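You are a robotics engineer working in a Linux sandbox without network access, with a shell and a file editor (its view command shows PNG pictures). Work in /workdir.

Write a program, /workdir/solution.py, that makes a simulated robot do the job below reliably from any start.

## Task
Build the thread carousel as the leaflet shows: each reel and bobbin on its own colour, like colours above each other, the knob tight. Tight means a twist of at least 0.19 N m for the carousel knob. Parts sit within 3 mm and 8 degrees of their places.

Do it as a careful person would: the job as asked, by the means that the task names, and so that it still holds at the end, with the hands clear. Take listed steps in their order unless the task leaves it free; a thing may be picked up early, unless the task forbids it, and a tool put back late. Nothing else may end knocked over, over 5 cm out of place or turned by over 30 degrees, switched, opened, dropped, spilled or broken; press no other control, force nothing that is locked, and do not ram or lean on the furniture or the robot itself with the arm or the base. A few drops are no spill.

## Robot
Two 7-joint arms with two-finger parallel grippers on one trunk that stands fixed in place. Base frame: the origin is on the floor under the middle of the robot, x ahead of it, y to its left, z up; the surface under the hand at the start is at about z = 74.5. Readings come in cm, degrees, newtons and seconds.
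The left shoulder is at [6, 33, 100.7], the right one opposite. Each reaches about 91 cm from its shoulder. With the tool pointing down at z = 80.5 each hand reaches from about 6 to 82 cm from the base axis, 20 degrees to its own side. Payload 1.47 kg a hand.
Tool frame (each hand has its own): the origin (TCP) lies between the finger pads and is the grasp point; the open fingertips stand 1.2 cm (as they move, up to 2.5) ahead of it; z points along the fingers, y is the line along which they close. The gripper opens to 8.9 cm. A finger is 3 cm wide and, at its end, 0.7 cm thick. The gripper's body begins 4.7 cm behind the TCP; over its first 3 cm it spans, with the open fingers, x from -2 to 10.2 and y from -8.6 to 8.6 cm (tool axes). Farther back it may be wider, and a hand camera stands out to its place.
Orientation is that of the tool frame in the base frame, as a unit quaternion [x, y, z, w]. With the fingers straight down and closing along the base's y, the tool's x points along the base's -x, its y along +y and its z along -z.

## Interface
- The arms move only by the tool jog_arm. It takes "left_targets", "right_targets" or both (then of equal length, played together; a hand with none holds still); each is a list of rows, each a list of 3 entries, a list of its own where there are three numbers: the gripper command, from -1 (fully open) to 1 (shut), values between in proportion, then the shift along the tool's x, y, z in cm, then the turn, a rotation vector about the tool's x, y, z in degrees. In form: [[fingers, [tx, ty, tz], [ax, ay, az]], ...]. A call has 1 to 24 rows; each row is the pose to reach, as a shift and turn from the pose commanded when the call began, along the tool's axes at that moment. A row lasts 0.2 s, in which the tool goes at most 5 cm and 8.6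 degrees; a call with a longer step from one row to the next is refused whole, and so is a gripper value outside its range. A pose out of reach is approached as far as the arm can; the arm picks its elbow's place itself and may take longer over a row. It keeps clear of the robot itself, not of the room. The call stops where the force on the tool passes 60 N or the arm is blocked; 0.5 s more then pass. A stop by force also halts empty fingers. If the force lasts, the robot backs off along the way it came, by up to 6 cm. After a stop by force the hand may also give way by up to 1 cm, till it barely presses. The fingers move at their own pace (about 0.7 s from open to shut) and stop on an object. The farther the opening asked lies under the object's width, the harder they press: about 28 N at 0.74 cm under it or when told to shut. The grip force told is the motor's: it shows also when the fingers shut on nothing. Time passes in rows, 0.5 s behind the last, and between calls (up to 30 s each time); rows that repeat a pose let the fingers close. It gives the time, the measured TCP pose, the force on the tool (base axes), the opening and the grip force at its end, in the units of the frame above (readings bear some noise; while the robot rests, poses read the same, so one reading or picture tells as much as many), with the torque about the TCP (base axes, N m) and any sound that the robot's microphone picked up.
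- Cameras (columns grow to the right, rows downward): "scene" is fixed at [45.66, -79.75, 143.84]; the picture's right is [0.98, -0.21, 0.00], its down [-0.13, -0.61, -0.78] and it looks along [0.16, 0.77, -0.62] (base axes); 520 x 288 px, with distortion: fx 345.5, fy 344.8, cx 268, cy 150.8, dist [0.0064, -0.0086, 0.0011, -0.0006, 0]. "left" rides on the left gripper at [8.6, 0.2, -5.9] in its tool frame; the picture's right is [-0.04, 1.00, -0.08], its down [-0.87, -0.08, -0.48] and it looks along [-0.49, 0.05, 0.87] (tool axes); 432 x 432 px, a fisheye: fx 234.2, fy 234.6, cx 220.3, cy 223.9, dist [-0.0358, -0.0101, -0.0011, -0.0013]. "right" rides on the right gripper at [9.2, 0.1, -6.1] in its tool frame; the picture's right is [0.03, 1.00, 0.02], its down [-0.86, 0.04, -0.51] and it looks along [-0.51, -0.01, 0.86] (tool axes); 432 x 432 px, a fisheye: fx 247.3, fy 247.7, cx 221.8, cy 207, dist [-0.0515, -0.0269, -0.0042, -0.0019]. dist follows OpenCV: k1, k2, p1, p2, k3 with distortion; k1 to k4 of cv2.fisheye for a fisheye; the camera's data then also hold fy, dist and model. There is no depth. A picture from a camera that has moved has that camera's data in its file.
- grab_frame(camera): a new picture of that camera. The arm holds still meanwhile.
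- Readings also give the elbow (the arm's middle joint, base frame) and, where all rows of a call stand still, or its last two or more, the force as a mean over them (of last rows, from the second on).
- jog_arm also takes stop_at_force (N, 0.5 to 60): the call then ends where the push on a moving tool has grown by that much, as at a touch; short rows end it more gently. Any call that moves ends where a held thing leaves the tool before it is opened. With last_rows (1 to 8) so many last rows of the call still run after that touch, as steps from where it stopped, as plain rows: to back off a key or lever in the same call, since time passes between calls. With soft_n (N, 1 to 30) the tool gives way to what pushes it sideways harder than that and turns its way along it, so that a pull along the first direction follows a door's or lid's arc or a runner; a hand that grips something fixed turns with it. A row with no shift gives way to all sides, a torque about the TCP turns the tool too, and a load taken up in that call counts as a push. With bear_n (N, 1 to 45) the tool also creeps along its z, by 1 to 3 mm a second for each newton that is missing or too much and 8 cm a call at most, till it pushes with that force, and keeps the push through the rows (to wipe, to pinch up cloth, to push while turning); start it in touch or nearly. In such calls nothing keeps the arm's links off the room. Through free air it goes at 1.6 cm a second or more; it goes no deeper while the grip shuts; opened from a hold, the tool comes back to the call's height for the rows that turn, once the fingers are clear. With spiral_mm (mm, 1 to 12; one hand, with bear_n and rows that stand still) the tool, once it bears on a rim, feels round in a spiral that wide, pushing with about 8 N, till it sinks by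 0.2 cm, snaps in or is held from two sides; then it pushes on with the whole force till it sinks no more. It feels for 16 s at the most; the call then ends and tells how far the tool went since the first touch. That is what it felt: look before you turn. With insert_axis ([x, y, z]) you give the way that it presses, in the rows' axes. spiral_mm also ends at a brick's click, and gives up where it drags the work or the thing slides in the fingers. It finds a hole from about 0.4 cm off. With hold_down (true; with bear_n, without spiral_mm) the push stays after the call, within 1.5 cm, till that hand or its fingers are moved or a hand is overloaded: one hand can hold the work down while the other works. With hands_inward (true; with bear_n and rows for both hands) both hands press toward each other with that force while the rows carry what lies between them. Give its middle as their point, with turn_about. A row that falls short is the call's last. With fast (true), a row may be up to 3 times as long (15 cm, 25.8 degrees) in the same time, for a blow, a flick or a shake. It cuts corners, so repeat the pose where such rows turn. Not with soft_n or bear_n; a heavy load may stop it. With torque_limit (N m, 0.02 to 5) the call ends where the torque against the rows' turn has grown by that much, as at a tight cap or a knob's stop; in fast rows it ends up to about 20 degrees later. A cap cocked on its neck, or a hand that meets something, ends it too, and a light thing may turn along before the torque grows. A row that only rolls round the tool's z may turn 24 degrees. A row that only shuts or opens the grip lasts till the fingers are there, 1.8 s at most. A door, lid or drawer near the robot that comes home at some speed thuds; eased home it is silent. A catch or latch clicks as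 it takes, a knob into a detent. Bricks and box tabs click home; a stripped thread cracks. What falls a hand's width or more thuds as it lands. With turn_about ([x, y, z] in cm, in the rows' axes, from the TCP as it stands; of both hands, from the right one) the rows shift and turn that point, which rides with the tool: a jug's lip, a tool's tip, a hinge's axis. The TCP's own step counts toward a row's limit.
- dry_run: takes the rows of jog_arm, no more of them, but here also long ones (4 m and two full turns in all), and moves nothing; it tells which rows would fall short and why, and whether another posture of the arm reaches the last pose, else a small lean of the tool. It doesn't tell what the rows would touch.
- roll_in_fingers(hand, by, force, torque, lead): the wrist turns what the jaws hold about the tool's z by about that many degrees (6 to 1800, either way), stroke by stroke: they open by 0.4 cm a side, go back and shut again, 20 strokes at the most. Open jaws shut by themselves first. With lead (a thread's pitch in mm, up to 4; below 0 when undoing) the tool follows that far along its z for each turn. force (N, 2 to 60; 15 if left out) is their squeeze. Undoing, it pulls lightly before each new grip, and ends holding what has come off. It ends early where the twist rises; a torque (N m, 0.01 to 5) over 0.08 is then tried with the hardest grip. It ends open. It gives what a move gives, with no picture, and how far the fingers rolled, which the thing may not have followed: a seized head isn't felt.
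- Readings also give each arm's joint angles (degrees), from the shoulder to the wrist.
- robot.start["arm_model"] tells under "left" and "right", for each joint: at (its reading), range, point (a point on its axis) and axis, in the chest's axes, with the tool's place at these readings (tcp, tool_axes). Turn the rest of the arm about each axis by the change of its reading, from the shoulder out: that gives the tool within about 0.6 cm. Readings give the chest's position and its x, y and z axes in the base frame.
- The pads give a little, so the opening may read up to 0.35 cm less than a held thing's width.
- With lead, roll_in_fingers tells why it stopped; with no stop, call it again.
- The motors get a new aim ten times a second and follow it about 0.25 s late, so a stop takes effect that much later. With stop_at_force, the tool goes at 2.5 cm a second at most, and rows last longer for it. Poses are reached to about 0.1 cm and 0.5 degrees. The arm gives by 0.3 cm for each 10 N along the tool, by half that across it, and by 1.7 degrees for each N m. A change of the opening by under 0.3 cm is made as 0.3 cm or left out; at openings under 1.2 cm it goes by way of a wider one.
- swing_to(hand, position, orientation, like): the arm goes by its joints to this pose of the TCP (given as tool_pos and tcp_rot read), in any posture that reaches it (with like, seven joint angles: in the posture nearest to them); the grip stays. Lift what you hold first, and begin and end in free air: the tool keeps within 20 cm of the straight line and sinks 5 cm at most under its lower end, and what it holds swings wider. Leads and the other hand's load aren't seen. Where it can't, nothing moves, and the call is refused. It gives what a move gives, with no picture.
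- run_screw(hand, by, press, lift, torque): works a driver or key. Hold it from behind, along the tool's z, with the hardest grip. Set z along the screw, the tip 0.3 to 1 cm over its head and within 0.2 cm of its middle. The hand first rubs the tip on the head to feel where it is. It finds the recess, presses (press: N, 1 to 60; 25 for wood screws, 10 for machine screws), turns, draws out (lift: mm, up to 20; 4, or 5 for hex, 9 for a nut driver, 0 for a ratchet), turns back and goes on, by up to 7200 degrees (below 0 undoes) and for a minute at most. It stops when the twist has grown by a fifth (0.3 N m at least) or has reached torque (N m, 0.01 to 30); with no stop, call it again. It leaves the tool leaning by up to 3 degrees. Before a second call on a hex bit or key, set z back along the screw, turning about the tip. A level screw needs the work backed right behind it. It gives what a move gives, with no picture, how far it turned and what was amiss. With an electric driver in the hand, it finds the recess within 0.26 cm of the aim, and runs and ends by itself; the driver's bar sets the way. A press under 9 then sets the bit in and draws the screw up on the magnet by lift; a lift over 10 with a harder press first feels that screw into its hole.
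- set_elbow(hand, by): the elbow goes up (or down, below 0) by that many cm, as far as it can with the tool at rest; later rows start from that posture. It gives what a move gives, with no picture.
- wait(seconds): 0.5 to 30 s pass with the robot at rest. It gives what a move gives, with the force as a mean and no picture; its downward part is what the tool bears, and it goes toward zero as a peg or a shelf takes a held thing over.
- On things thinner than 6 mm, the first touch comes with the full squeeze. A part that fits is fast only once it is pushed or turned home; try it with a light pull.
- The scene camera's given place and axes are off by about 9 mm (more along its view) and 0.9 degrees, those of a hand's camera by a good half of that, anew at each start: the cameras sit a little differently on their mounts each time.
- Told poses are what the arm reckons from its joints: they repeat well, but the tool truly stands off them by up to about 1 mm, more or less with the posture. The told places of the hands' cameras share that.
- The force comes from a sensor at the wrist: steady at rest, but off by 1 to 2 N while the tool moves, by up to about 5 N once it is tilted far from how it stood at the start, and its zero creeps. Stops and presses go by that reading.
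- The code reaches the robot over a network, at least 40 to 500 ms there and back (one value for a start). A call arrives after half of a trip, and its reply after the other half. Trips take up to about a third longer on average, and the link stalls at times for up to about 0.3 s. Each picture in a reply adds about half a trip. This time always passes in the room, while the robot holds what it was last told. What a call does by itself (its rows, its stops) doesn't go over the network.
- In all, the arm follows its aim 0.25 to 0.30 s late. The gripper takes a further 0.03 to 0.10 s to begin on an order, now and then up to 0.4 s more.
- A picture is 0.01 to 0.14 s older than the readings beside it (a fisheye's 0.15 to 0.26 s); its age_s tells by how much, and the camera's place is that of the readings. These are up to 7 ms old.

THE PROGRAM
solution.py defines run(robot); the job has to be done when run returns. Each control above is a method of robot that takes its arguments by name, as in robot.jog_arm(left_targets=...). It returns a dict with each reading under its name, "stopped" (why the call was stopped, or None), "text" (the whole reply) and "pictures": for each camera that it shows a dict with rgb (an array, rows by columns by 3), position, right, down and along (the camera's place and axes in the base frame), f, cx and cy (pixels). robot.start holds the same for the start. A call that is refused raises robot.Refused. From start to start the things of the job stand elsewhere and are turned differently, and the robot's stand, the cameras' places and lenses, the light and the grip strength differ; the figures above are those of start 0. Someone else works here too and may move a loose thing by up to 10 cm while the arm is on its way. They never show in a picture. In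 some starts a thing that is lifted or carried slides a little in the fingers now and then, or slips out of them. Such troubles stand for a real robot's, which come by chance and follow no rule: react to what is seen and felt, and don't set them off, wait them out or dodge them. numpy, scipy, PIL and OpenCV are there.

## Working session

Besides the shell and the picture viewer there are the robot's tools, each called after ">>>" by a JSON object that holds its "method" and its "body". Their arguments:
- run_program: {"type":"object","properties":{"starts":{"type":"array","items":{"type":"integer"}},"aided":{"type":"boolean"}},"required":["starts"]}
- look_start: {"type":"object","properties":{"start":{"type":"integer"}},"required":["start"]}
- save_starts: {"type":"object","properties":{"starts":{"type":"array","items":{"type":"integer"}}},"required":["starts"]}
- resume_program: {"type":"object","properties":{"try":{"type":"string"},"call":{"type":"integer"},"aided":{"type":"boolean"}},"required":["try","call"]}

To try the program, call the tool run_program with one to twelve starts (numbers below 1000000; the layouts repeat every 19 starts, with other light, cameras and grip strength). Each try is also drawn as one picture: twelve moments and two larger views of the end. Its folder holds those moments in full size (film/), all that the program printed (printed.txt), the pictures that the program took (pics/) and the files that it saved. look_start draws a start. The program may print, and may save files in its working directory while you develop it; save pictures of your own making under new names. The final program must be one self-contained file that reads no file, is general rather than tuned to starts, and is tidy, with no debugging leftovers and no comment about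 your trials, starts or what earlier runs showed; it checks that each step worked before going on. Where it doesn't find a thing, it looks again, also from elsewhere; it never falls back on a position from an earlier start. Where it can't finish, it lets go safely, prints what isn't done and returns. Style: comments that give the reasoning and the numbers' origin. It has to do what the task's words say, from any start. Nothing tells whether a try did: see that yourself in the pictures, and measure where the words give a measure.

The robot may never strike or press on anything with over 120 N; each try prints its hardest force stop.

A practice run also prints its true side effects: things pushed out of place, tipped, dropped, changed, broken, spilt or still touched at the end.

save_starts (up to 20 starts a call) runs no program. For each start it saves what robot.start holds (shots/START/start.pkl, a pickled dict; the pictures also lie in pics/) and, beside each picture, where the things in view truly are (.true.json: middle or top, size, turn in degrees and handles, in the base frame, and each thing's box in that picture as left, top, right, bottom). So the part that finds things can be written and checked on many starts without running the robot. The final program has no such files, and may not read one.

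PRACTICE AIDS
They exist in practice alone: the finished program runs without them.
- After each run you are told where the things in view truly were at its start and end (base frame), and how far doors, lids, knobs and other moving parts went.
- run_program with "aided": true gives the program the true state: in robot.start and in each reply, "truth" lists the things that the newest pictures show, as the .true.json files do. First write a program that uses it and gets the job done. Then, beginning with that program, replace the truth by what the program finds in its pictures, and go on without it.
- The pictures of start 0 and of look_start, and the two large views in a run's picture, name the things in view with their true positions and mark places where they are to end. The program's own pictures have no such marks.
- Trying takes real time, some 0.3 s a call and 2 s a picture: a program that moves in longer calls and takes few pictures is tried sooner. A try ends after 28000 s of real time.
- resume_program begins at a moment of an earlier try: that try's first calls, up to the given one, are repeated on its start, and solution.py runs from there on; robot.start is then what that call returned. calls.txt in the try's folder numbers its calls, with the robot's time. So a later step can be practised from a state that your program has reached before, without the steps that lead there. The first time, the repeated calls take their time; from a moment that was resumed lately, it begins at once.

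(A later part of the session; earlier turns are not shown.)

View /workdir/runs/003_start0/film.png

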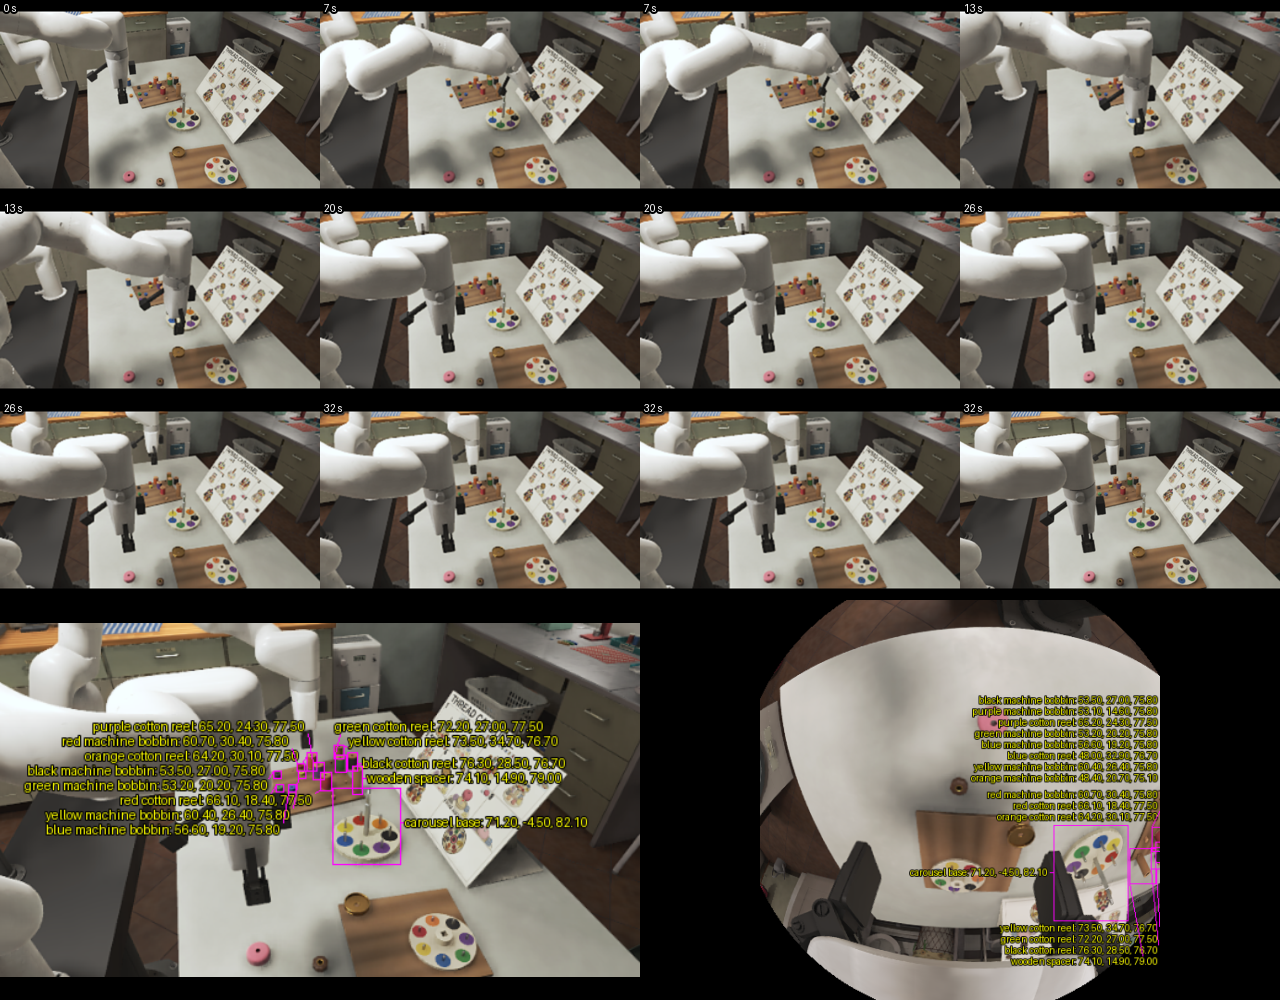

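```bash
cd /workdir; cat > dev/mont.py <<'E'
import pickle,sys,numpy as np,cv2
def mont(ims,out,cols=3,sc=1.4,labels=None,rot=True):
    ts=[]
    for i,im in enumerate(ims):
        im=np.ascontiguousarray(im[::-1,::-1] if rot else im)
        im=cv2.resize(im,None,fx=sc,fy=sc,interpolation=cv2.INTER_CUBIC)
        if labels: cv2.putText(im,str(labels[i]),(4,16),0,0.55,(255,255,0),1)
        ts.append(im)
    h=max(t.shape[0] for t in ts);w=max(t.shape[1] for t in ts)
    rows=(len(ts)+cols-1)//cols
    W=np.zeros((rows*h,cols*w,3),np.uint8)
    for i,t in enumerate(ts): W[(i//cols)*h:(i//cols)*h+t.shape[0],(i%cols)*w:(i%cols)*w+t.shape[1]]=t
    cv2.imwrite(out,W[...,::-1])
E
python3 - <<'E'
import sys; sys.path.insert(0,'/workdir/dev')
from mont import *
S=pickle.load(open('/workdir/runs/003_start0/shots.pkl','rb'))
print(S[4]['last']['text'])
ims=[s['pictures'][s['cam']]['rgb'] for s in S]
mont([ims[i] for i in (1,2,3,8)],'/workdir/view/a.png',2,2.0)
mont([ims[i] for i in (4,5,6,7,10,11)],'/workdir/view/b.png',3,1.45)
E
```

```text
time: 11.3
left_tool_pos: [39.8, 23.59, 106.84]
left_tcp_rot: [0.0, 1.0, 0.0, 0.0]
left_ft_force: [0.0, 0.3, -0.2]
left_torque: [-0.04, 0.0, 0.01]
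left_opening: 8.88
left_gripper_force: 0.1
left_joint angles: [60.3, -31.5, -33.8, 123.7, -17.0, 83.6, -147.5]
left_elbow: [2.79, 44.5, 128.0]
right_tool_pos: [68.06, -4.66, 99.09]
right_tcp_rot: [0.001, 1.0, 0.001, -0.001]
right_ft_force: [0.1, -0.1, 0.0]
right_torque: [0.0, 0.01, 0.01]
right_opening: 8.88
right_gripper_force: 0.1
right_joint angles: [23.5, 58.4, 4.2, 24.0, -3.4, 97.6, -154.6]
right_elbow: [31.2, -21.6, 111.6]
right hand out of reach, approached as far as the arm can: row 1 (row 1: the arm is stretched; short by 0.7 cm and 0.0 degrees)
right joints allow a turn about the tool's z of: [330.0, -20.0]
chest position: [-0.0, -0.0, 100.68]
chest axes: [[1.0, 0.0, 0.0], [0.0, 1.0, 0.0], [0.0, 0.0, 1.0]]
```

View /workdir/view/a.png

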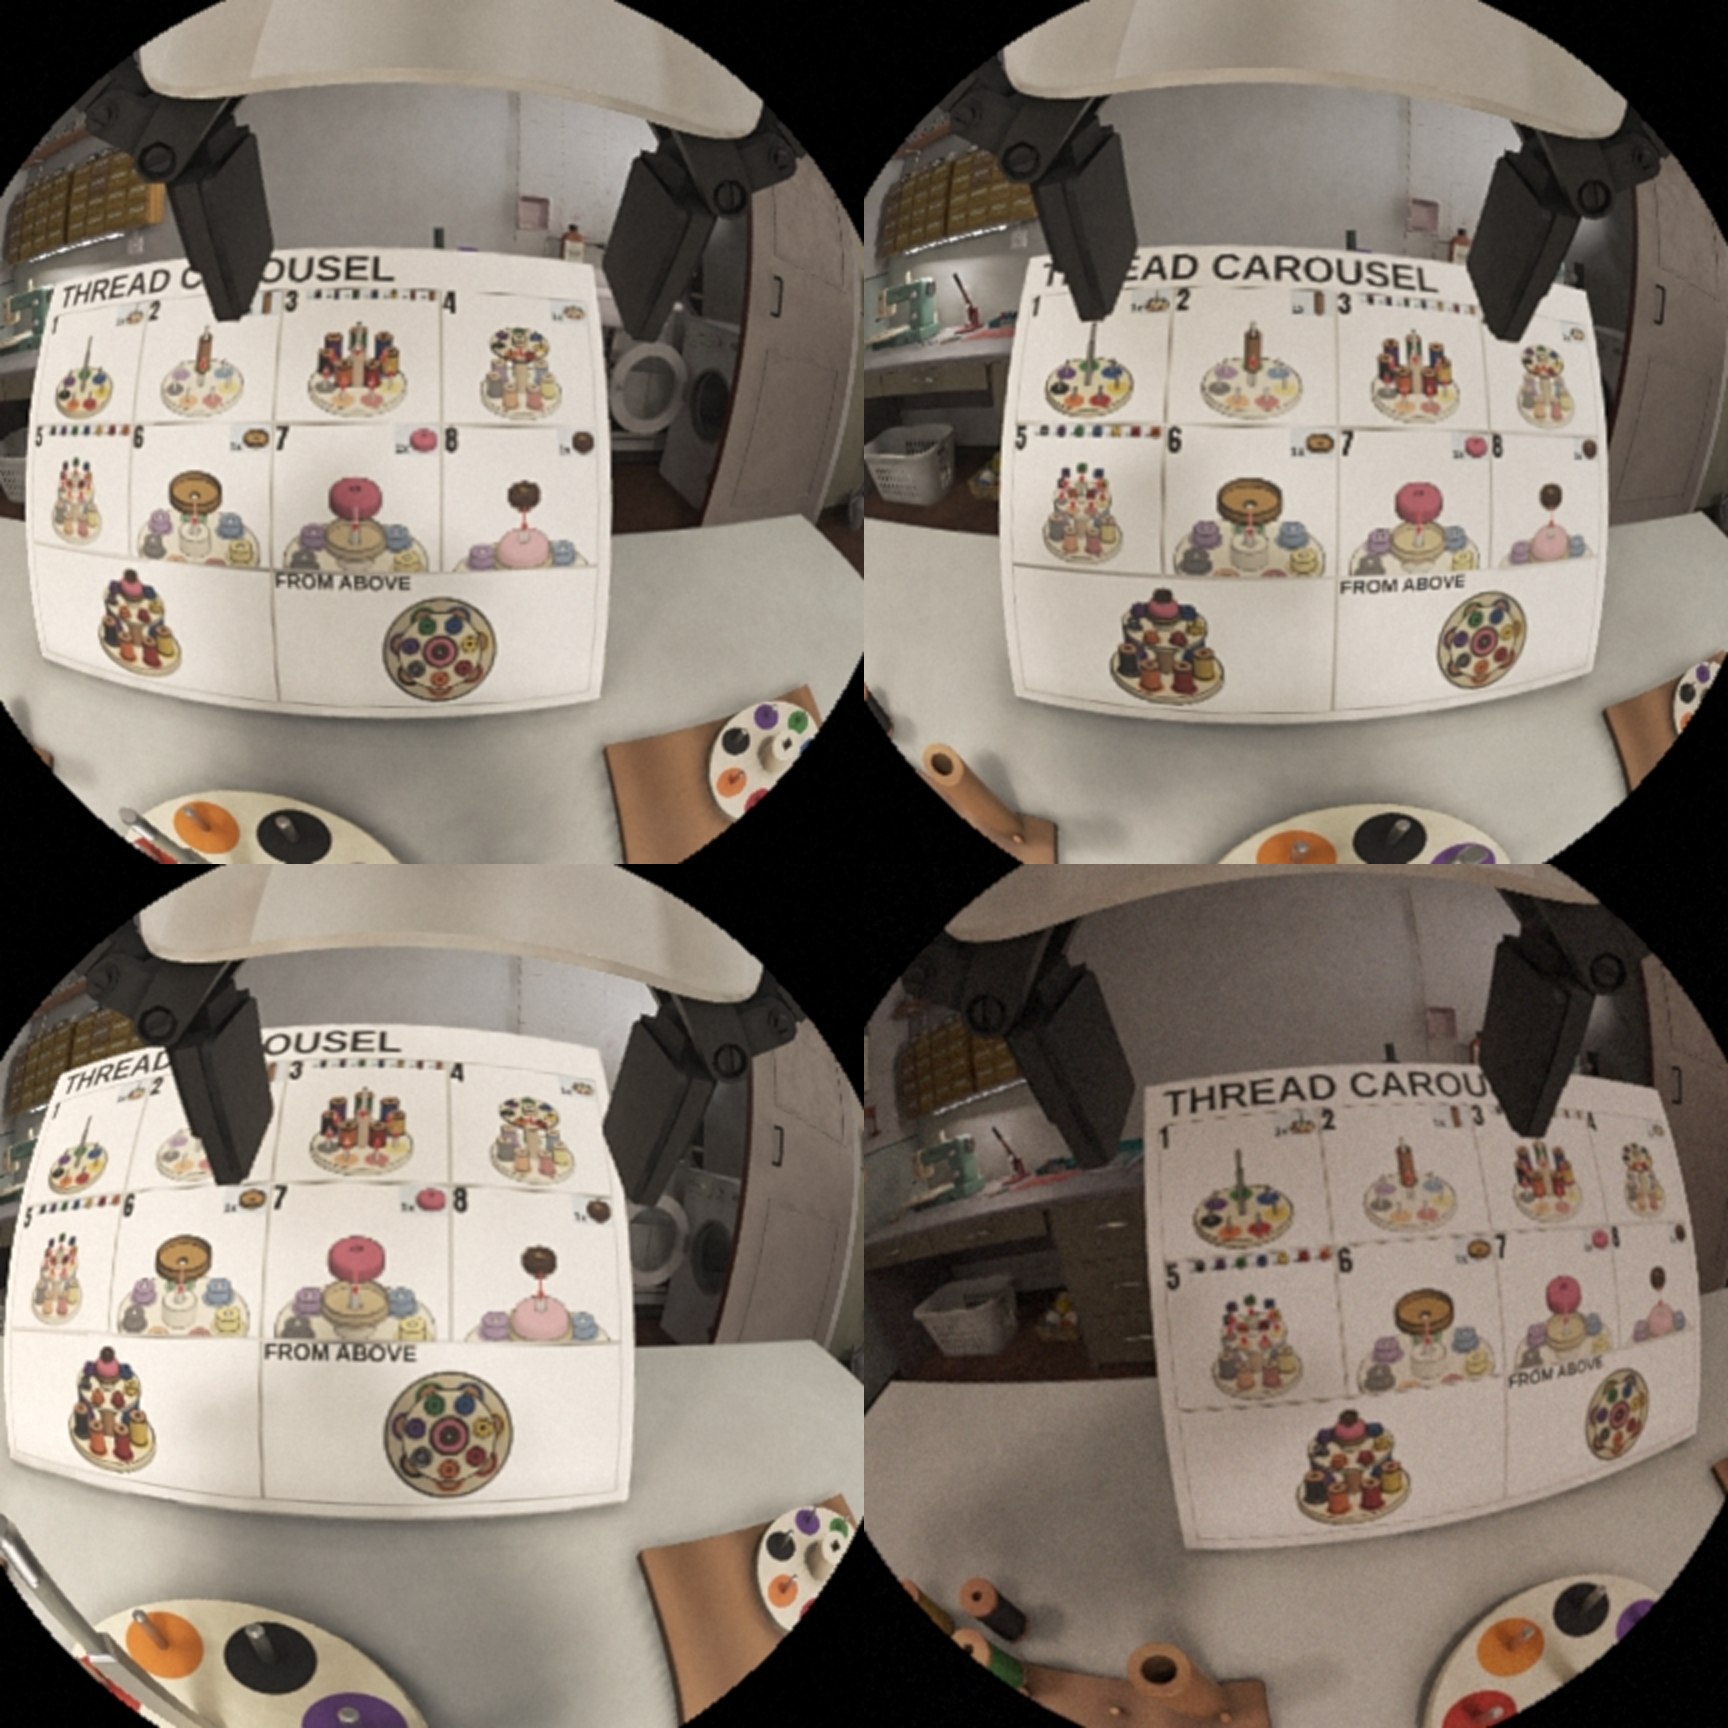

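View /workdir/view/b.png

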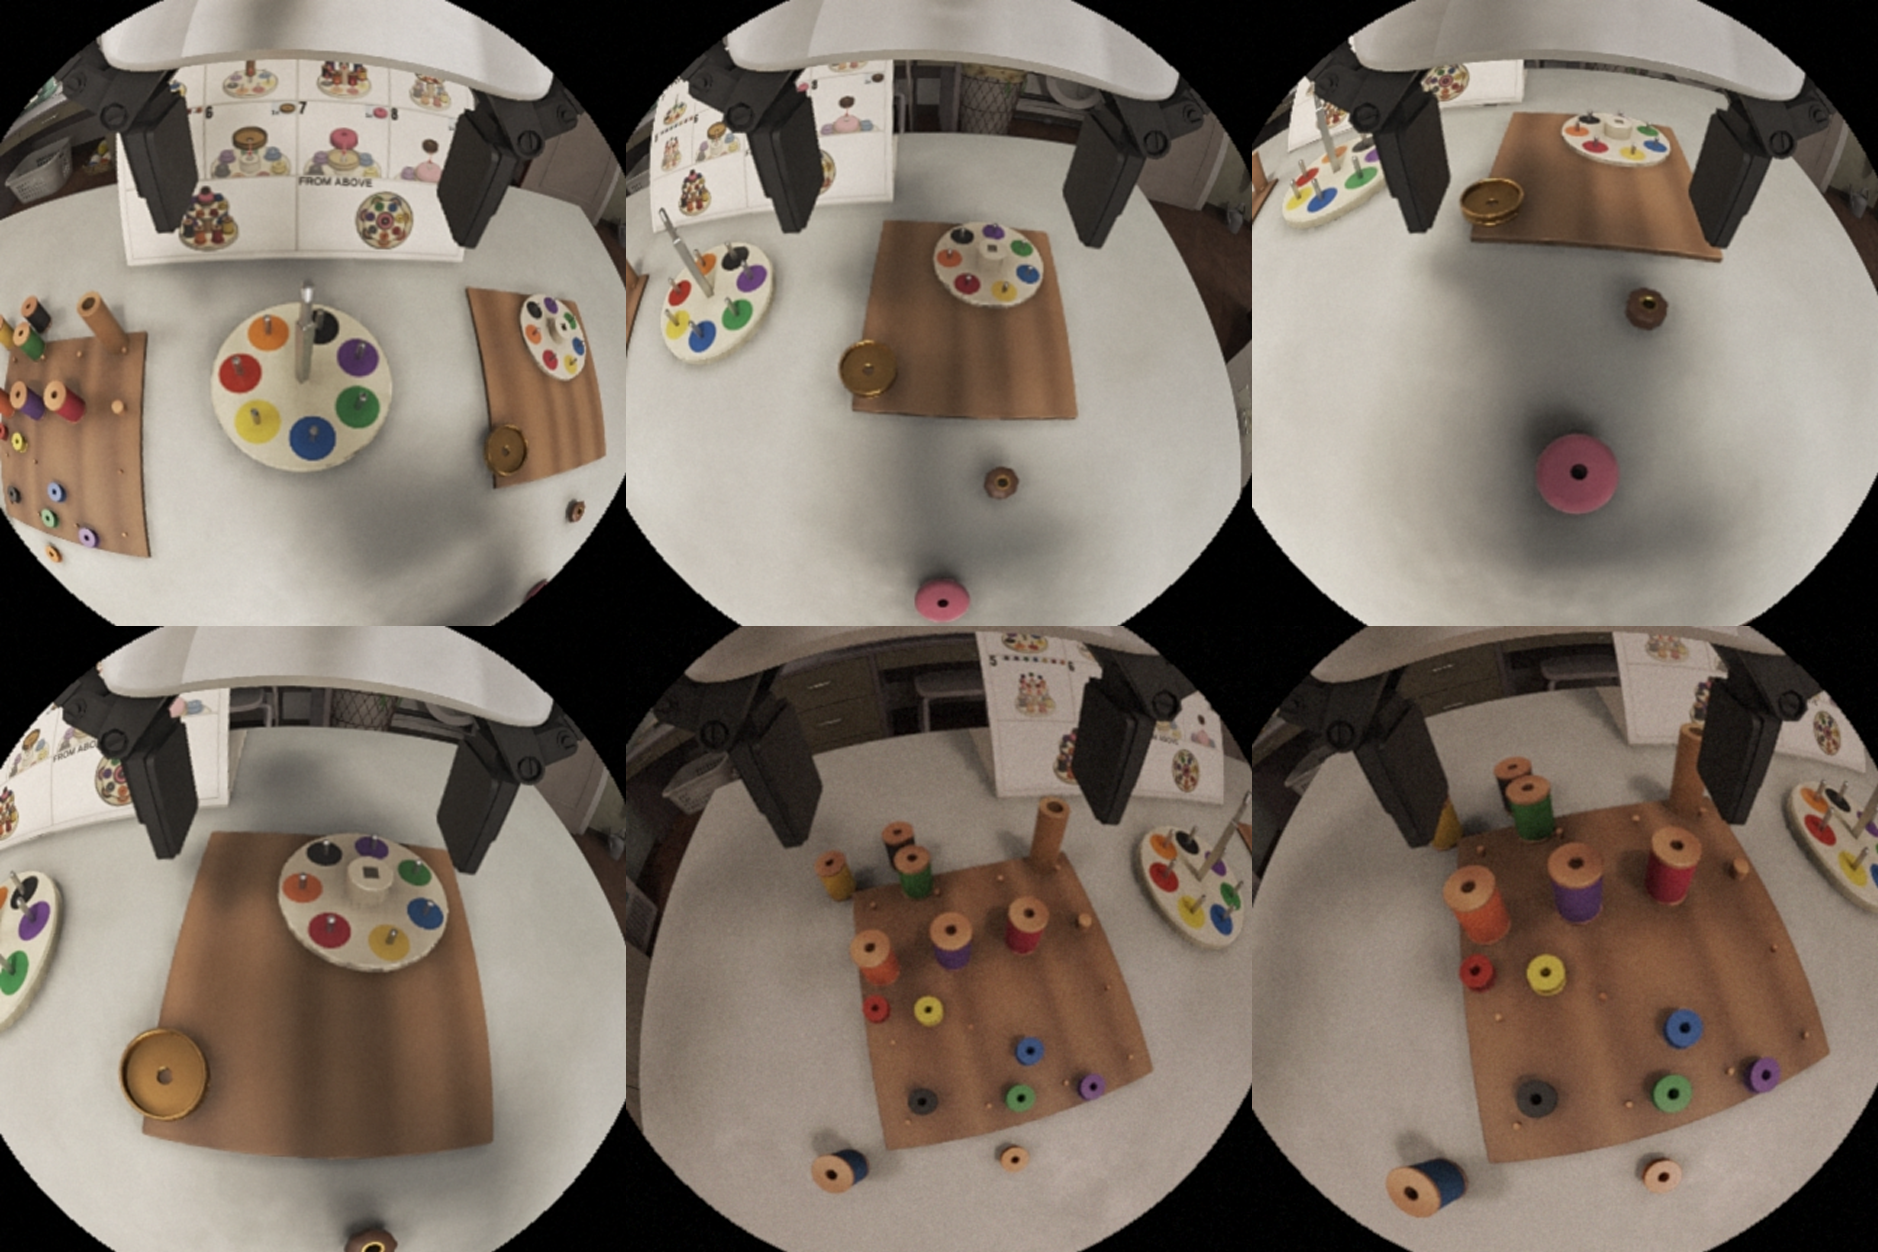

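```bash
cd /workdir; cat > dev/lib1.py <<'E'
import numpy as np, cv2, pickle, time
from scipy.spatial.transform import Rotation as Rot

def rz(a): return Rot.from_euler('z', a, degrees=True).as_matrix()
def ry(a): return Rot.from_euler('y', a, degrees=True).as_matrix()
def wrap(a): return (a + 180.) % 360. - 180.
def tool_axes(heading, lean=0.): return rz(heading) @ ry(-lean) @ np.diag([1., -1., -1.])
def tip(w): return np.sqrt(5.5 ** 2 - (w / 2 - 0.9) ** 2) - 3.0
SH = {'left': np.array([6., 33., 100.7]), 'right': np.array([6., -33., 100.7])}
SHOTS = []
class Arm:
    def __init__(s, robot, h):
        s.r = robot; s.h = h; s.last = robot.start; s.w = 8.9; s.cmd = None
        if robot.start[h + '_gripper_force'] > 5: s.w = 0
        elif robot.start[h + '_opening'] < 8.5: s.w = robot.start[h + '_opening']
    def get(s, k): return np.array(s.last[s.h + '_' + k], float)
    @property
    def p(s): return s.get('tool_pos')
    @property
    def R(s): return Rot.from_quat(s.get('tcp_rot')).as_matrix()
    def az(s, p): return np.degrees(np.arctan2(*(p - SH[s.h])[1::-1]))
    def hl(s, R):
        h = np.degrees(np.arctan2(R[0, 1], -R[1, 1])); return h, np.degrees(np.arctan2(R[2, 0], -R[2, 2]))
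    def play(s, poses, **kw):
        for i in range(0, len(poses), 24):
            p0, R0 = s.cmd if s.cmd is not None else (s.p, s.R)
            g = float(np.clip(1 - 2 * s.w / 8.9, -1, 1))
            rows = [[g, list(R0.T @ (p - p0)), list(Rot.from_matrix(R0.T @ R).as_rotvec(degrees=True))] for p, R in poses[i:i + 24]]
            s.last = s.r.jog_arm(**{s.h + '_targets': rows}, **kw)
            s.cmd = poses[i:i + 24][-1] if s.track else None
            if s.last['stopped']: s.cmd = None; break
    track = False
    def go(s, p=None, heading=None, lean=None, w=None, hold=1, step=4., say=True, **kw):
        p0 = s.p; h0, l0 = s.hl(s.R)
        p = p0 if p is None else np.array(p, float)
        heading = h0 if heading is None else heading; lean = l0 if lean is None else lean
        if w is not None: s.w = w
        j7 = s.get('joint angles')[6] * (1 if s.h == 'left' else -1)
        r0 = j7 + wrap(h0 - s.az(p0) - j7); r1 = wrap(heading - s.az(p))
        turn = r1 - r0 + s.az(p) - s.az(p0)
        if abs(wrap(turn)) < 3: turn = wrap(turn)
        n = max(1, int(np.ceil(max(np.linalg.norm(p - p0) / step, np.hypot(turn, lean - l0) / 7.8))))
        poses = [(p0 + (p - p0) * t, tool_axes(h0 + turn * t, l0 + (lean - l0) * t)) for t in np.arange(1, n + 1) / n]
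        t0 = time.time()
        s.play(poses + poses[-1:] * hold, **kw)
        if say: s.say(p, tool_axes(heading, lean), time.time() - t0)
    def say(s, p, R, dt=0):
        extra = [l for l in s.last['text'].split('\n') if not l.startswith(('left_', 'right_', 'chest', 'time')) and 'joints allow' not in l]
        print(s.h[0], np.round(p, 2), 'err', np.round(s.p - p, 2), np.round(Rot.from_matrix(s.R @ R.T).as_rotvec(degrees=True), 1), 'F', s.get('ft_force'), 'T', s.get('torque'), 'w', s.get('opening'), s.get('gripper_force'), 'j', np.round(s.get('joint angles')).astype(int), 't', s.last['time'], '%.1f' % dt, s.last['stopped'] or '', extra or '')
    def grab(s, tag='', cam=None):
        r = s.r.grab_frame(camera=cam or s.h)
        SHOTS.append(dict(pic=r['pictures'][cam or s.h], tag=tag, hand=cam or s.h, truth=r.get('truth'), last={k: v for k, v in s.last.items() if k not in ('pictures', 'truth')}))
def save(): pickle.dump(SHOTS, open('shots.pkl', 'wb'))
E
cat > dev/e2.py <<'E'
def run(robot):
    L, R = Arm(robot, 'left'), Arm(robot, 'right')
    T = {t['name']: t for t in robot.start['truth']}
    b = np.array(T['carousel base']['centre']); z0, zt = T['carousel base']['foot_top_z']
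    try:
        print('precision: measured pose as the origin')
        for i in range(3): R.go([45, -15, 100], 120, 0)
        for d in (0.03, 0.06, 0.1, 0.2, 0.1, 0.0): R.go([45 + d, -15, 100], 120, 0)
        print('precision: commanded pose as the origin')
        R.track = True
        R.go([50, -10, 100], 60, 0)
        for i in range(2): R.go([50, -10, 100], 60, 0)
        for d in (0.03, 0.06, 0.1, 0.2, 0.1, 0.0): R.go([50 + d, -10, 100], 60, 0)
        R.go([40, -20, 105], 10, 0); R.go([50, -10, 100], 60, 0, hold=3)
        R.track = False; R.cmd = None
        az = R.az(b)
        z = tool_axes(az, 30)[:, 2]
        g = np.array([b[0], b[1], zt - 1.2]) - z * 1.0
        R.go(g + [0, 0, 8], az, 30, w=4); R.grab('overbase')
        R.go(g, az, 30, stop_at_force=5); R.go(g, az, 30); R.grab('atpost')
        R.go(g, az, 30, w=0, hold=3); R.grab('held')
        R.go(g + [0, 0, 1], az, 30, hold=3); R.grab('lifted')
        g2 = g + [48 - b[0], 0 - b[1], 0]
        R.go(g2 + [0, 0, 1], az, 30, step=1.5, hold=3); R.grab('carried')
        R.go(g2 + [0, 0, -0.5], az, 30, step=0.2, stop_at_force=3)
        R.go(w=5, hold=2)
        R.go(g2 + [0, 0, 7], az, 30, w=8.9)
        c = np.array([48., 0, z0])
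        def ring(A):
            for h, l, up in [(0, 30, 22), (70, 20, 21), (140, 0, 20), (-70, 20, 22), (-140, 0, 21), (0, 0, 20), (0, 10, 27)]:
                hh = A.az(c) + h
                M = tool_axes(hh, l)
                cam = c + [0, 0, up + 6] + rz(hh) @ [(30 - l) * 0.3, 0, 0]
                p = cam - M @ [9, 0, -6]; p[2] = max(p[2], z0 + 19)
                A.go(p, hh, l, hold=3); A.grab('cal')
        ring(R)
        R.go([38, -30, 100], 0, 0)
        ring(L)
        # photograph the right gripper from the left camera
        L.go([35, 5, 100], -90, 75, hold=2)
        for h, w in [(0, 3.5), (90, 3.5), (90, 8.9), (-90, 3.5)]:
            R.go([35, -14, 95], h, 0, w=w, hold=3); L.last = R.last; L.grab('grip')
    finally:
        save()
E
cat dev/lib1.py dev/e2.py > solution.py
```

```text
(no output)
```

>>> {"method": "run_program", "body": {"starts": [0], "aided": true}}

```text
start 0: the program ran to its end; ended at 125 s after 75 calls; force stops 0; side effects: none; picture: runs/004_start0/film.png
truly, at the start (base frame, cm): carousel base middle [71.2, -4.5, 82.1], turned 126.0 degrees; orange cotton reel middle [64.2, 30.1, 77.5], turned -126.0 degrees; orange machine bobbin middle [48.4, 20.7, 75.1], turned 73.0 degrees; red cotton reel middle [66.1, 18.4, 77.5], turned 33.0 degrees; red machine bobbin middle [60.7, 30.4, 75.8], turned 63.0 degrees; yellow cotton reel middle [73.5, 34.7, 76.7], turned -5.0 degrees; yellow machine bobbin middle [60.4, 26.4, 75.8], turned -34.0 degrees; blue cotton reel middle [48.0, 32.9, 76.7], turned -106.0 degrees; blue machine bobbin middle [56.6, 19.2, 75.8], turned -161.0 degrees; green cotton reel middle [72.2, 27.0, 77.5], turned -97.0 degrees; green machine bobbin middle [53.2, 20.2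, 75.8], turned 46.0 degrees; purple cotton reel middle [65.2, 24.3, 77.5], turned 108.0 degrees; purple machine bobbin middle [53.1, 14.6, 75.8], turned -17.0 degrees; black cotton reel middle [76.3, 28.5, 76.7], turned -175.0 degrees; black machine bobbin middle [53.5, 27.0, 75.8], turned -50.0 degrees; wooden spacer middle [74.1, 14.9, 79.0], turned 164.0 degrees
truly, at the end (base frame, cm): carousel base middle [48.1, 0.1, 82.1], turned 127.0 degrees; orange cotton reel middle [64.2, 30.1, 77.5], turned -126.0 degrees; red cotton reel middle [66.1, 18.4, 77.5], turned 33.0 degrees; red machine bobbin middle [60.7, 30.4, 75.8], turned 63.0 degrees; yellow cotton reel middle [73.5, 34.7, 76.7], turned -5.0 degrees; yellow machine bobbin middle [60.4, 26.4, 75.8], turned -34.0 degrees; blue cotton reel middle [48.0, 32.9, 76.7], turned -106.0 degrees; blue machine bobbin middle [56.6, 19.2, 75.8], turned -161.0 degrees; green cotton reel middle [72.2, 27.0, 77.5], turned -97.0 degrees; green machine bobbin middle [53.2, 20.2, 75.8], turned 46.0 degrees; purple cotton reel middle [65.2, 24.3, 77.5], turned 108.0 degrees; purple machine bobbin middle [53.1, 14.6, 75.8], turned -17.0 degrees; black cotton reel middle [76.3, 28.5, 76.7], turned -175.0 degrees; black machine bobbin middle [53.5, 27.0, 75.8], turned -50.0 degrees; wooden spacer middle [74.1, 14.9, 79.0], turned 164.0 degrees; bobbin deck middle [76.9, -36.1, 76.5], turned -178.0 degrees
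.01 0.01 0.06] [ 0.3 -0.4  0.1] F [ 0.  -0.1  0.1] T [ 0.01 -0.01  0.  ] w 8.88 0.0 j [102  46 -86 100  47  80 109] t 68.5 2.2  
r [48.   0.  94.5] err [ 0.07  0.04 -0.02] [-0.1  0.4 -0.1] F [ 0.1 -0.2  0.1] T [0.02 0.01 0.01] w 8.88 0.1 j [ 90  25 -61 102  24  67 -16] t 73.5 3.1  
r [ 46.57  -1.13 100.03] err [-0.06 -0.03 -0.05] [-0.  -0.2  0.2] F [ 0.1 -0.3  0.1] T [0.04 0.01 0.01] w 8.88 0.1 j [112   0 -74 114   0  55   0] t 75.2 1.2  
r [ 38. -30. 100.] err [ 0.02  0.   -0.03] [ 0.  -0.2  0.1] F [ 0.1 -0.4  0.2] T [0.06 0.01 0.01] w 8.88 0.1 j [ 67 -49 -46 138 -33  82  38] t 77.8 1.7  
l [44.23  2.96 93.5 ] err [-0.04  0.01  0.02] [-0.1  0.1 -0.1] F [0.1 0.4 0.5] T [-0.03  0.05 -0.03] w 8.88 0.0 j [ 40  -9  -2 146   0  14   0] t 82.8 3.3  
l [45.11 -1.8  93.5 ] err [ 0.01 -0.08 -0.02] [ 0.1 -0.2 -0. ] F [-0.2  0.3 -0.2] T [-0.05 -0.05 -0.03] w 8.88 0.0 j [ 33  10  17 112 -28  58  96] t 86.2 2.0  
l [48.   0.  94.5] err [-0.02  0.06 -0.01] [-0.3  0.2 -0.1] F [-0.1 -0.1 -0.6] T [ 0.   -0.02 -0.01] w 8.88 0.1 j [ 29  13  10 104  -2  63 142] t 89.6 2.0  
l [49.06  3.24 93.78] err [ 0.01 -0.02 -0.01] [-0.4 -0.   0.2] F [ 0.  -0.4  0. ] T [ 0.05  0.   -0.01] w 8.88 0.1 j [  7  10  21 113  20  55 -91] t 97.2 4.7  
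l [48.   0.  95.5] err [-0.02 -0.02 -0.04] [ 0.3 -0.2 -0.2] F [ 0.1  0.  -0.3] T [ 0.    0.01 -0.01] w 8.88 0.1 j [  13   14   28  103   -8   65 -135] t 100.5 2.0  
l [48.   0.  94.5] err [ 0.    0.05 -0.04] [-0.1  0.3  0.2] F [0.  0.1 0.1] T [-0.02 -0.01 -0.01] w 8.88 0.0 j [ 25  14  14 104  -3  63   2] t 105.5 3.0  
l [ 46.57   1.13 100.03] err [-0.04 -0.08  0.02] [ 0.2  0.1 -0.3] F [0.  0.3 0.1] T [-0.05  0.01 -0.01] w 8.88 0.0 j [ 24   0  14 114   0  56   0] t 107.3 1.1  
l [ 35.   5. 100.] err [ 0.05  0.06 -0.04] [-0.2 -0.4  0.1] F [-0.4 -0.4  0.6] T [ 0.09 -0.01  0.04] w 8.88 0.0 j [  72  -37  -52  157   74   42 -129] t 110.7 2.3  
r [ 35. -14.  95.] err [-0.03  0.04  0.01] [0.  0.5 0. ] F [ 0.4 -0.4  0.2] T [0.07 0.05 0.  ] w 3.48 0.0 j [ 82 -32 -43 141 -23  65  53] t 112.9 1.5  
r [ 35. -14.  95.] err [ 0.01 -0.02  0.04] [ 0.2 -0.1 -0.2] F [ 0.  -0.4  0.1] T [ 0.06 -0.01  0.  ] w 3.48 0.1 j [100 -46 -56 140 -38  74 -24] t 116.7 2.5  
r [ 35. -14.  95.] err [ 0.02 -0.01  0.04] [-0.3  0.  -0.2] F [ 0.  -0.4  0.2] T [ 0.07 -0.01 -0.01] w 8.88 0.1 j [100 -45 -56 140 -38  74 -24] t 118.2 1.1  
r [ 35. -14.  95.] err [-0.04 -0.08 -0.03] [ 0.2 -0.2  0.2] F [ 0.1 -0.4  0.1] T [0.05 0.01 0.  ] w 3.48 0.1 j [ 62 -26 -27 142 -13  62 134] t 125.0 4.6
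```

```bash
cd /workdir; cat runs/004_start0/printed.txt | sed 's/  */ /g'
```

```text
precision: measured pose as the origin
r [ 45. -15. 100.] err [ 0. -0.02 -0.01] [ 0.1 -0.1 -0. ] F [0.1 0. 0. ] T [0. 0.01 0. ] w 8.88 0.1 j [ 29 -9 -4 121 -1 68 -95] t 2.4 1.6 
r [ 45. -15. 100.] err [ 0.01 -0.02 -0.02] [ 0.1 -0.1 -0. ] F [ 0. 0. -0.1] T [ 0. 0. -0.01] w 8.88 0.0 j [ 29 -9 -4 121 -1 68 -95] t 3.4 0.6 
r [ 45. -15. 100.] err [ 0.01 -0.02 -0.01] [ 0.1 -0.1 -0. ] F [0.1 0. 0. ] T [ 0. 0.01 -0.01] w 8.88 0.1 j [ 29 -9 -4 121 -1 68 -95] t 4.5 0.6 
r [ 45.03 -15. 100. ] err [-0.02 0. -0.01] [-0.4 0.1 0.1] F [ 0. -0.1 -0.1] T [ 0.02 -0.01 0. ] w 8.88 0.0 j [ 29 -9 -4 121 -1 68 -94] t 5.5 0.6 
r [ 45.06 -15. 100. ] err [-0.05 -0.02 -0.02] [ 0.1 -0.1 -0. ] F [0.1 0. 0.1] T [-0.01 0.01 -0.01] w 8.88 0.1 j [ 29 -9 -4 121 -1 68 -95] t 6.5 0.8 
r [ 45.1 -15. 100. ] err [ 0.03 0.06 -0.01] [ 0.1 -0.1 0.1] F [0. 0. 0.] T [-0.01 -0.01 0. ] w 8.88 0.0 j [ 29 -9 -4 121 -1 68 -95] t 7.5 0.6 
r [ 45.2 -15. 100. ] err [0.03 0. 0.11] [-0.1 0.1 -0.2] F [0.3 0. 0.1] T [0.01 0.04 0. ] w 8.88 0.1 j [ 29 -8 -4 120 -1 68 -95] t 8.6 0.7 
r [ 45.1 -15. 100. ] err [ 0.01 0.03 -0.05] [-0.1 0.1 -0.2] F [ 0.1 -0.2 -0.1] T [0.02 0. 0. ] w 8.88 0.1 j [ 29 -8 -4 121 -1 68 -95] t 9.6 0.7 
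r [ 45. -15. 100.] err [-0.01 -0.07 -0.05] [-0.1 0.1 -0.2] F [ 0. -0.1 0. ] T [0.01 0. 0. ] w 8.88 0.0 j [ 29 -9 -4 121 -1 68 -95] t 10.6 0.7 
precision: commanded pose as the origin
r [ 50. -10. 100.] err [-0.07 0.06 0.03] [0. 0. 0.3] F [0.2 0. 0. ] T [-0.01 0.02 0. ] w 8.88 0.1 j [ 28 4 -1 107 0 69 -32] t 13.1 1.7 
r [ 50. -10. 100.] err [-0.07 0.04 0.04] [0. 0. 0.3] F [0.1 0. 0. ] T [0. 0.01 0. ] w 8.88 0.0 j [ 28 4 -1 107 0 69 -33] t 14.1 0.6 
r [ 50. -10. 100.] err [-0.07 0.04 0.04] [0. 0. 0.3] F [0.1 0. 0. ] T [-0.01 0.01 0. ] w 8.88 0.1 j [ 28 4 -1 107 0 69 -33] t 15.1 0.6 
r [ 50.03 -10. 100. ] err [-0.03 0. 0.06] [0. 0. 0.3] F [0.1 0.1 0. ] T [-0.01 0.01 0.01] w 8.88 0.1 j [ 28 4 -1 107 0 69 -33] t 16.2 0.7 
r [ 50.06 -10. 100. ] err [-0.06 0.01 0.05] [0. 0. 0.3] F [ 0. -0.1 0.1] T [ 0.01 -0.01 0.01] w 8.88 0.0 j [ 28 4 -1 107 0 69 -33] t 17.2 0.9 
r [ 50.1 -10. 100. ] err [-0.1 0. 0.05] [0. 0. 0.3] F [ 0.1 -0.1 0. ] T [0.01 0.01 0. ] w 8.88 0.0 j [ 28 4 -1 107 0 69 -33] t 18.2 0.7 
r [ 50.2 -10. 100. ] err [-0.03 -0.02 0.06] [0. 0. 0.3] F [ 0.2 0. -0.1] T [0. 0.02 0.01] w 8.88 0.0 j [ 28 4 -1 106 0 69 -33] t 19.2 0.6 
r [ 50.1 -10. 100. ] err [-0.05 0.04 0.06] [0. 0. 0.3] F [ 0.2 -0.1 -0.1] T [0.01 0.03 0.01] w 8.88 0.2 j [ 28 4 -1 106 0 69 -33] t 20.3 0.7 
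r [ 50. -10. 100.] err [-0.04 0.06 0.06] [0. 0. 0.3] F [ 0.2 -0.1 0. ] T [0.02 0.02 0. ] w 8.88 0.1 j [ 28 4 -1 107 0 69 -33] t 21.3 0.7 
r [ 40. -20. 105.] err [ 0.05 -0.05 0.04] [ 0.2 -0.2 0.4] F [ 0.2 -0.1 -0.1] T [0.01 0.02 0. ] w 8.88 0.1 j [ 22 -23 -1 125 0 77 11] t 23.6 1.6 
r [ 50. -10. 100.] err [0. 0.09 0.1 ] [0.1 0.3 0.2] F [ 0.1 0. -0.1] T [-0.01 0.01 0. ] w 8.88 0.1 j [ 28 4 0 106 0 70 -33] t 26.2 1.6 
r [70.74 -4.7 97.27] err [-0.02 -0.01 0.02] [ 0.2 -0.3 0.1] F [ 0.1 -0.4 -0.6] T [ 0.06 -0.03 0.02] w 3.99 0.2 j [31 27 -8 92 7 31 -5] t 28.4 1.4 
r [70.74 -4.7 89.27] err [-0.01 0. 0.02] [-0.2 -0.2 0.1] F [ 0. -0.1 -0.1] T [ 0.01 -0.01 0.01] w 3.99 0.0 j [30 33 -7 96 8 21 -6] t 32.6 2.5 
r [70.74 -4.7 89.27] err [-0. -0.01 0.02] [-0.1 0.3 0.2] F [ 0.3 -0.2 0. ] T [0.02 0.03 0.03] w 3.99 0.1 j [29 33 -7 96 8 22 -6] t 33.6 0.7 
r [70.74 -4.7 89.27] err [-0.02 -0.03 -0.03] [ 0.2 0.3 -0.4] F [-1. -1.5 -0.2] T [ 0.01 -0.05 0.03] w 0.75 28.2 j [30 33 -7 96 8 21 -5] t 35.2 1.3 
r [70.74 -4.7 90.27] err [-0.05 -0.04 -0.97] [-0.3 0.6 0.1] F [ -0.3 -0.3 -15.1] T [-0.03 0.1 0.01] w 0.75 27.9 j [30 33 -7 96 8 22 -6] t 36.7 1.6 
r [47.54 -0.2 90.27] err [0.05 0.04 0.63] [ 0. -0.7 0. ] F [ 0.3 0. -16.2] T [-0.01 0.1 0.01] w 0.75 27.9 j [ 59 2 -21 136 -30 13 41] t 42.1 5.4 
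r [47.54 -0.2 88.77] err [0.03 0.02 0.47] [ 0.2 -0.3 0.1] F [ -0.1 0.1 -12.3] T [0.06 0.02 0. ] w 0.75 27.6 j [ 58 4 -22 137 -30 10 42] t 45.3 3.5 stopped in row 12 (right hand): the force on the tool changed by as much as was asked; the commanded pose now lies on the row's line, as far along as the tool got ["stopped in row 12 (right hand): the force on the tool changed by as much as was asked; the commanded pose now lies on the row's line, as far along as the tool got"]
r [47.57 -0.18 89.24] err [-0.07 -0.02 -0.23] [ 0.3 0.1 -0. ] F [ 0.3 -0.3 -0.2] T [0.05 0.02 0.02] w 4.95 0.1 j [ 58 5 -21 137 -30 10 42] t 47.7 1.9 
r [47.54 -0.2 96.27] err [-0.04 -0.01 -0.01] [-0.1 -0.1 0. ] F [ 0.2 -0.2 -0.3] T [ 0.04 -0.01 0.02] w 8.88 0.1 j [ 58 -4 -19 133 -24 23 35] t 49.0 1.0 
r [44.23 -2.96 93.5 ] err [ 0.03 -0.01 -0.01] [-0.3 -0.1 -0.1] F [ 0.4 -0.2 -0.2] T [0.03 0.03 0.03] w 8.88 0.1 j [ 61 -10 -24 145 -14 14 10] t 50.8 1.1 
r [49.06 -3.24 93.5 ] err [-0.01 -0.01 0. ] [ 0.1 0.4 -0.2] F [ 0.1 -0.3 -0.2] T [0.04 0.01 0. ] w 8.88 0.0 j [ 74 16 -52 111 37 62 -102] t 54.1 2.1 
r [48. 0. 94.5] err [0.04 0.06 0.04] [-0. -0.1 0. ] F [ 0.3 -0.3 -0.2] T [0.04 0.04 0.01] w 8.88 0.1 j [ 78 18 -44 104 14 64 -150] t 57.5 2.1 
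r [45.11 1.8 93.78] err [-0.11 0. -0.03] [-0.1 0.2 0.1] F [0.1 0. 0.1] T [0.02 0. 0.01] w 8.88 0.1 j [120 42 -84 112 27 58 58] t 65.1 5.1 
r [48. 0. 95.5] err [0.01 0.01 0.06] [ 0.3 -0.4 0.1] F [ 0. -0.1 0.1] T [ 0.01 -0.01 0. ] w 8.88 0.0 j [102 46 -86 100 47 80 109] t 68.5 2.2 
r [48. 0. 94.5] err [ 0.07 0.04 -0.02] [-0.1 0.4 -0.1] F [ 0.1 -0.2 0.1] T [0.02 0.01 0.01] w 8.88 0.1 j [ 90 25 -61 102 24 67 -16] t 73.5 3.1 
r [ 46.57 -1.13 100.03] err [-0.06 -0.03 -0.05] [-0. -0.2 0.2] F [ 0.1 -0.3 0.1] T [0.04 0.01 0.01] w 8.88 0.1 j [112 0 -74 114 0 55 0] t 75.2 1.2 
r [ 38. -30. 100.] err [ 0.02 0. -0.03] [ 0. -0.2 0.1] F [ 0.1 -0.4 0.2] T [0.06 0.01 0.01] w 8.88 0.1 j [ 67 -49 -46 138 -33 82 38] t 77.8 1.7 
l [44.23 2.96 93.5 ] err [-0.04 0.01 0.02] [-0.1 0.1 -0.1] F [0.1 0.4 0.5] T [-0.03 0.05 -0.03] w 8.88 0.0 j [ 40 -9 -2 146 0 14 0] t 82.8 3.3 
l [45.11 -1.8 93.5 ] err [ 0.01 -0.08 -0.02] [ 0.1 -0.2 -0. ] F [-0.2 0.3 -0.2] T [-0.05 -0.05 -0.03] w 8.88 0.0 j [ 33 10 17 112 -28 58 96] t 86.2 2.0 
l [48. 0. 94.5] err [-0.02 0.06 -0.01] [-0.3 0.2 -0.1] F [-0.1 -0.1 -0.6] T [ 0. -0.02 -0.01] w 8.88 0.1 j [ 29 13 10 104 -2 63 142] t 89.6 2.0 
l [49.06 3.24 93.78] err [ 0.01 -0.02 -0.01] [-0.4 -0. 0.2] F [ 0. -0.4 0. ] T [ 0.05 0. -0.01] w 8.88 0.1 j [ 7 10 21 113 20 55 -91] t 97.2 4.7 
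l [48. 0. 95.5] err [-0.02 -0.02 -0.04] [ 0.3 -0.2 -0.2] F [ 0.1 0. -0.3] T [ 0. 0.01 -0.01] w 8.88 0.1 j [ 13 14 28 103 -8 65 -135] t 100.5 2.0 
l [48. 0. 94.5] err [ 0. 0.05 -0.04] [-0.1 0.3 0.2] F [0. 0.1 0.1] T [-0.02 -0.01 -0.01] w 8.88 0.0 j [ 25 14 14 104 -3 63 2] t 105.5 3.0 
l [ 46.57 1.13 100.03] err [-0.04 -0.08 0.02] [ 0.2 0.1 -0.3] F [0. 0.3 0.1] T [-0.05 0.01 -0.01] w 8.88 0.0 j [ 24 0 14 114 0 56 0] t 107.3 1.1 
l [ 35. 5. 100.] err [ 0.05 0.06 -0.04] [-0.2 -0.4 0.1] F [-0.4 -0.4 0.6] T [ 0.09 -0.01 0.04] w 8.88 0.0 j [ 72 -37 -52 157 74 42 -129] t 110.7 2.3 
r [ 35. -14. 95.] err [-0.03 0.04 0.01] [0. 0.5 0. ] F [ 0.4 -0.4 0.2] T [0.07 0.05 0. ] w 3.48 0.0 j [ 82 -32 -43 141 -23 65 53] t 112.9 1.5 
r [ 35. -14. 95.] err [ 0.01 -0.02 0.04] [ 0.2 -0.1 -0.2] F [ 0. -0.4 0.1] T [ 0.06 -0.01 0. ] w 3.48 0.1 j [100 -46 -56 140 -38 74 -24] t 116.7 2.5 
r [ 35. -14. 95.] err [ 0.02 -0.01 0.04] [-0.3 0. -0.2] F [ 0. -0.4 0.2] T [ 0.07 -0.01 -0.01] w 8.88 0.1 j [100 -45 -56 140 -38 74 -24] t 118.2 1.1 
r [ 35. -14. 95.] err [-0.04 -0.08 -0.03] [ 0.2 -0.2 0.2] F [ 0.1 -0.4 0.1] T [0.05 0.01 0. ] w 3.48 0.1 j [ 62 -26 -27 142 -13 62 134] t 125.0 4.6 
```

```bash
cd /workdir; python3 - <<'E'
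import sys; sys.path.insert(0,'/workdir/dev')
from mont import *
S=pickle.load(open('/workdir/runs/004_start0/shots.pkl','rb'))
print([(i,s['tag']) for i,s in enumerate(S)])
ims=[s['pic']['rgb'] for s in S]
mont([ims[i] for i in (0,1,5,7,12,14)],'/workdir/view/a.png',3,1.45)
g=lambda im:(255*(im/255.)**0.55).astype(np.uint8)
mont([g(ims[i]) for i in (19,20,21,22)],'/workdir/view/b.png',2,2)
E
```

```text
[(0, 'overbase'), (1, 'atpost'), (2, 'held'), (3, 'lifted'), (4, 'carried'), (5, 'cal'), (6, 'cal'), (7, 'cal'), (8, 'cal'), (9, 'cal'), (10, 'cal'), (11, 'cal'), (12, 'cal'), (13, 'cal'), (14, 'cal'), (15, 'cal'), (16, 'cal'), (17, 'cal'), (18, 'cal'), (19, 'grip'), (20, 'grip'), (21, 'grip'), (22, 'grip')]
```

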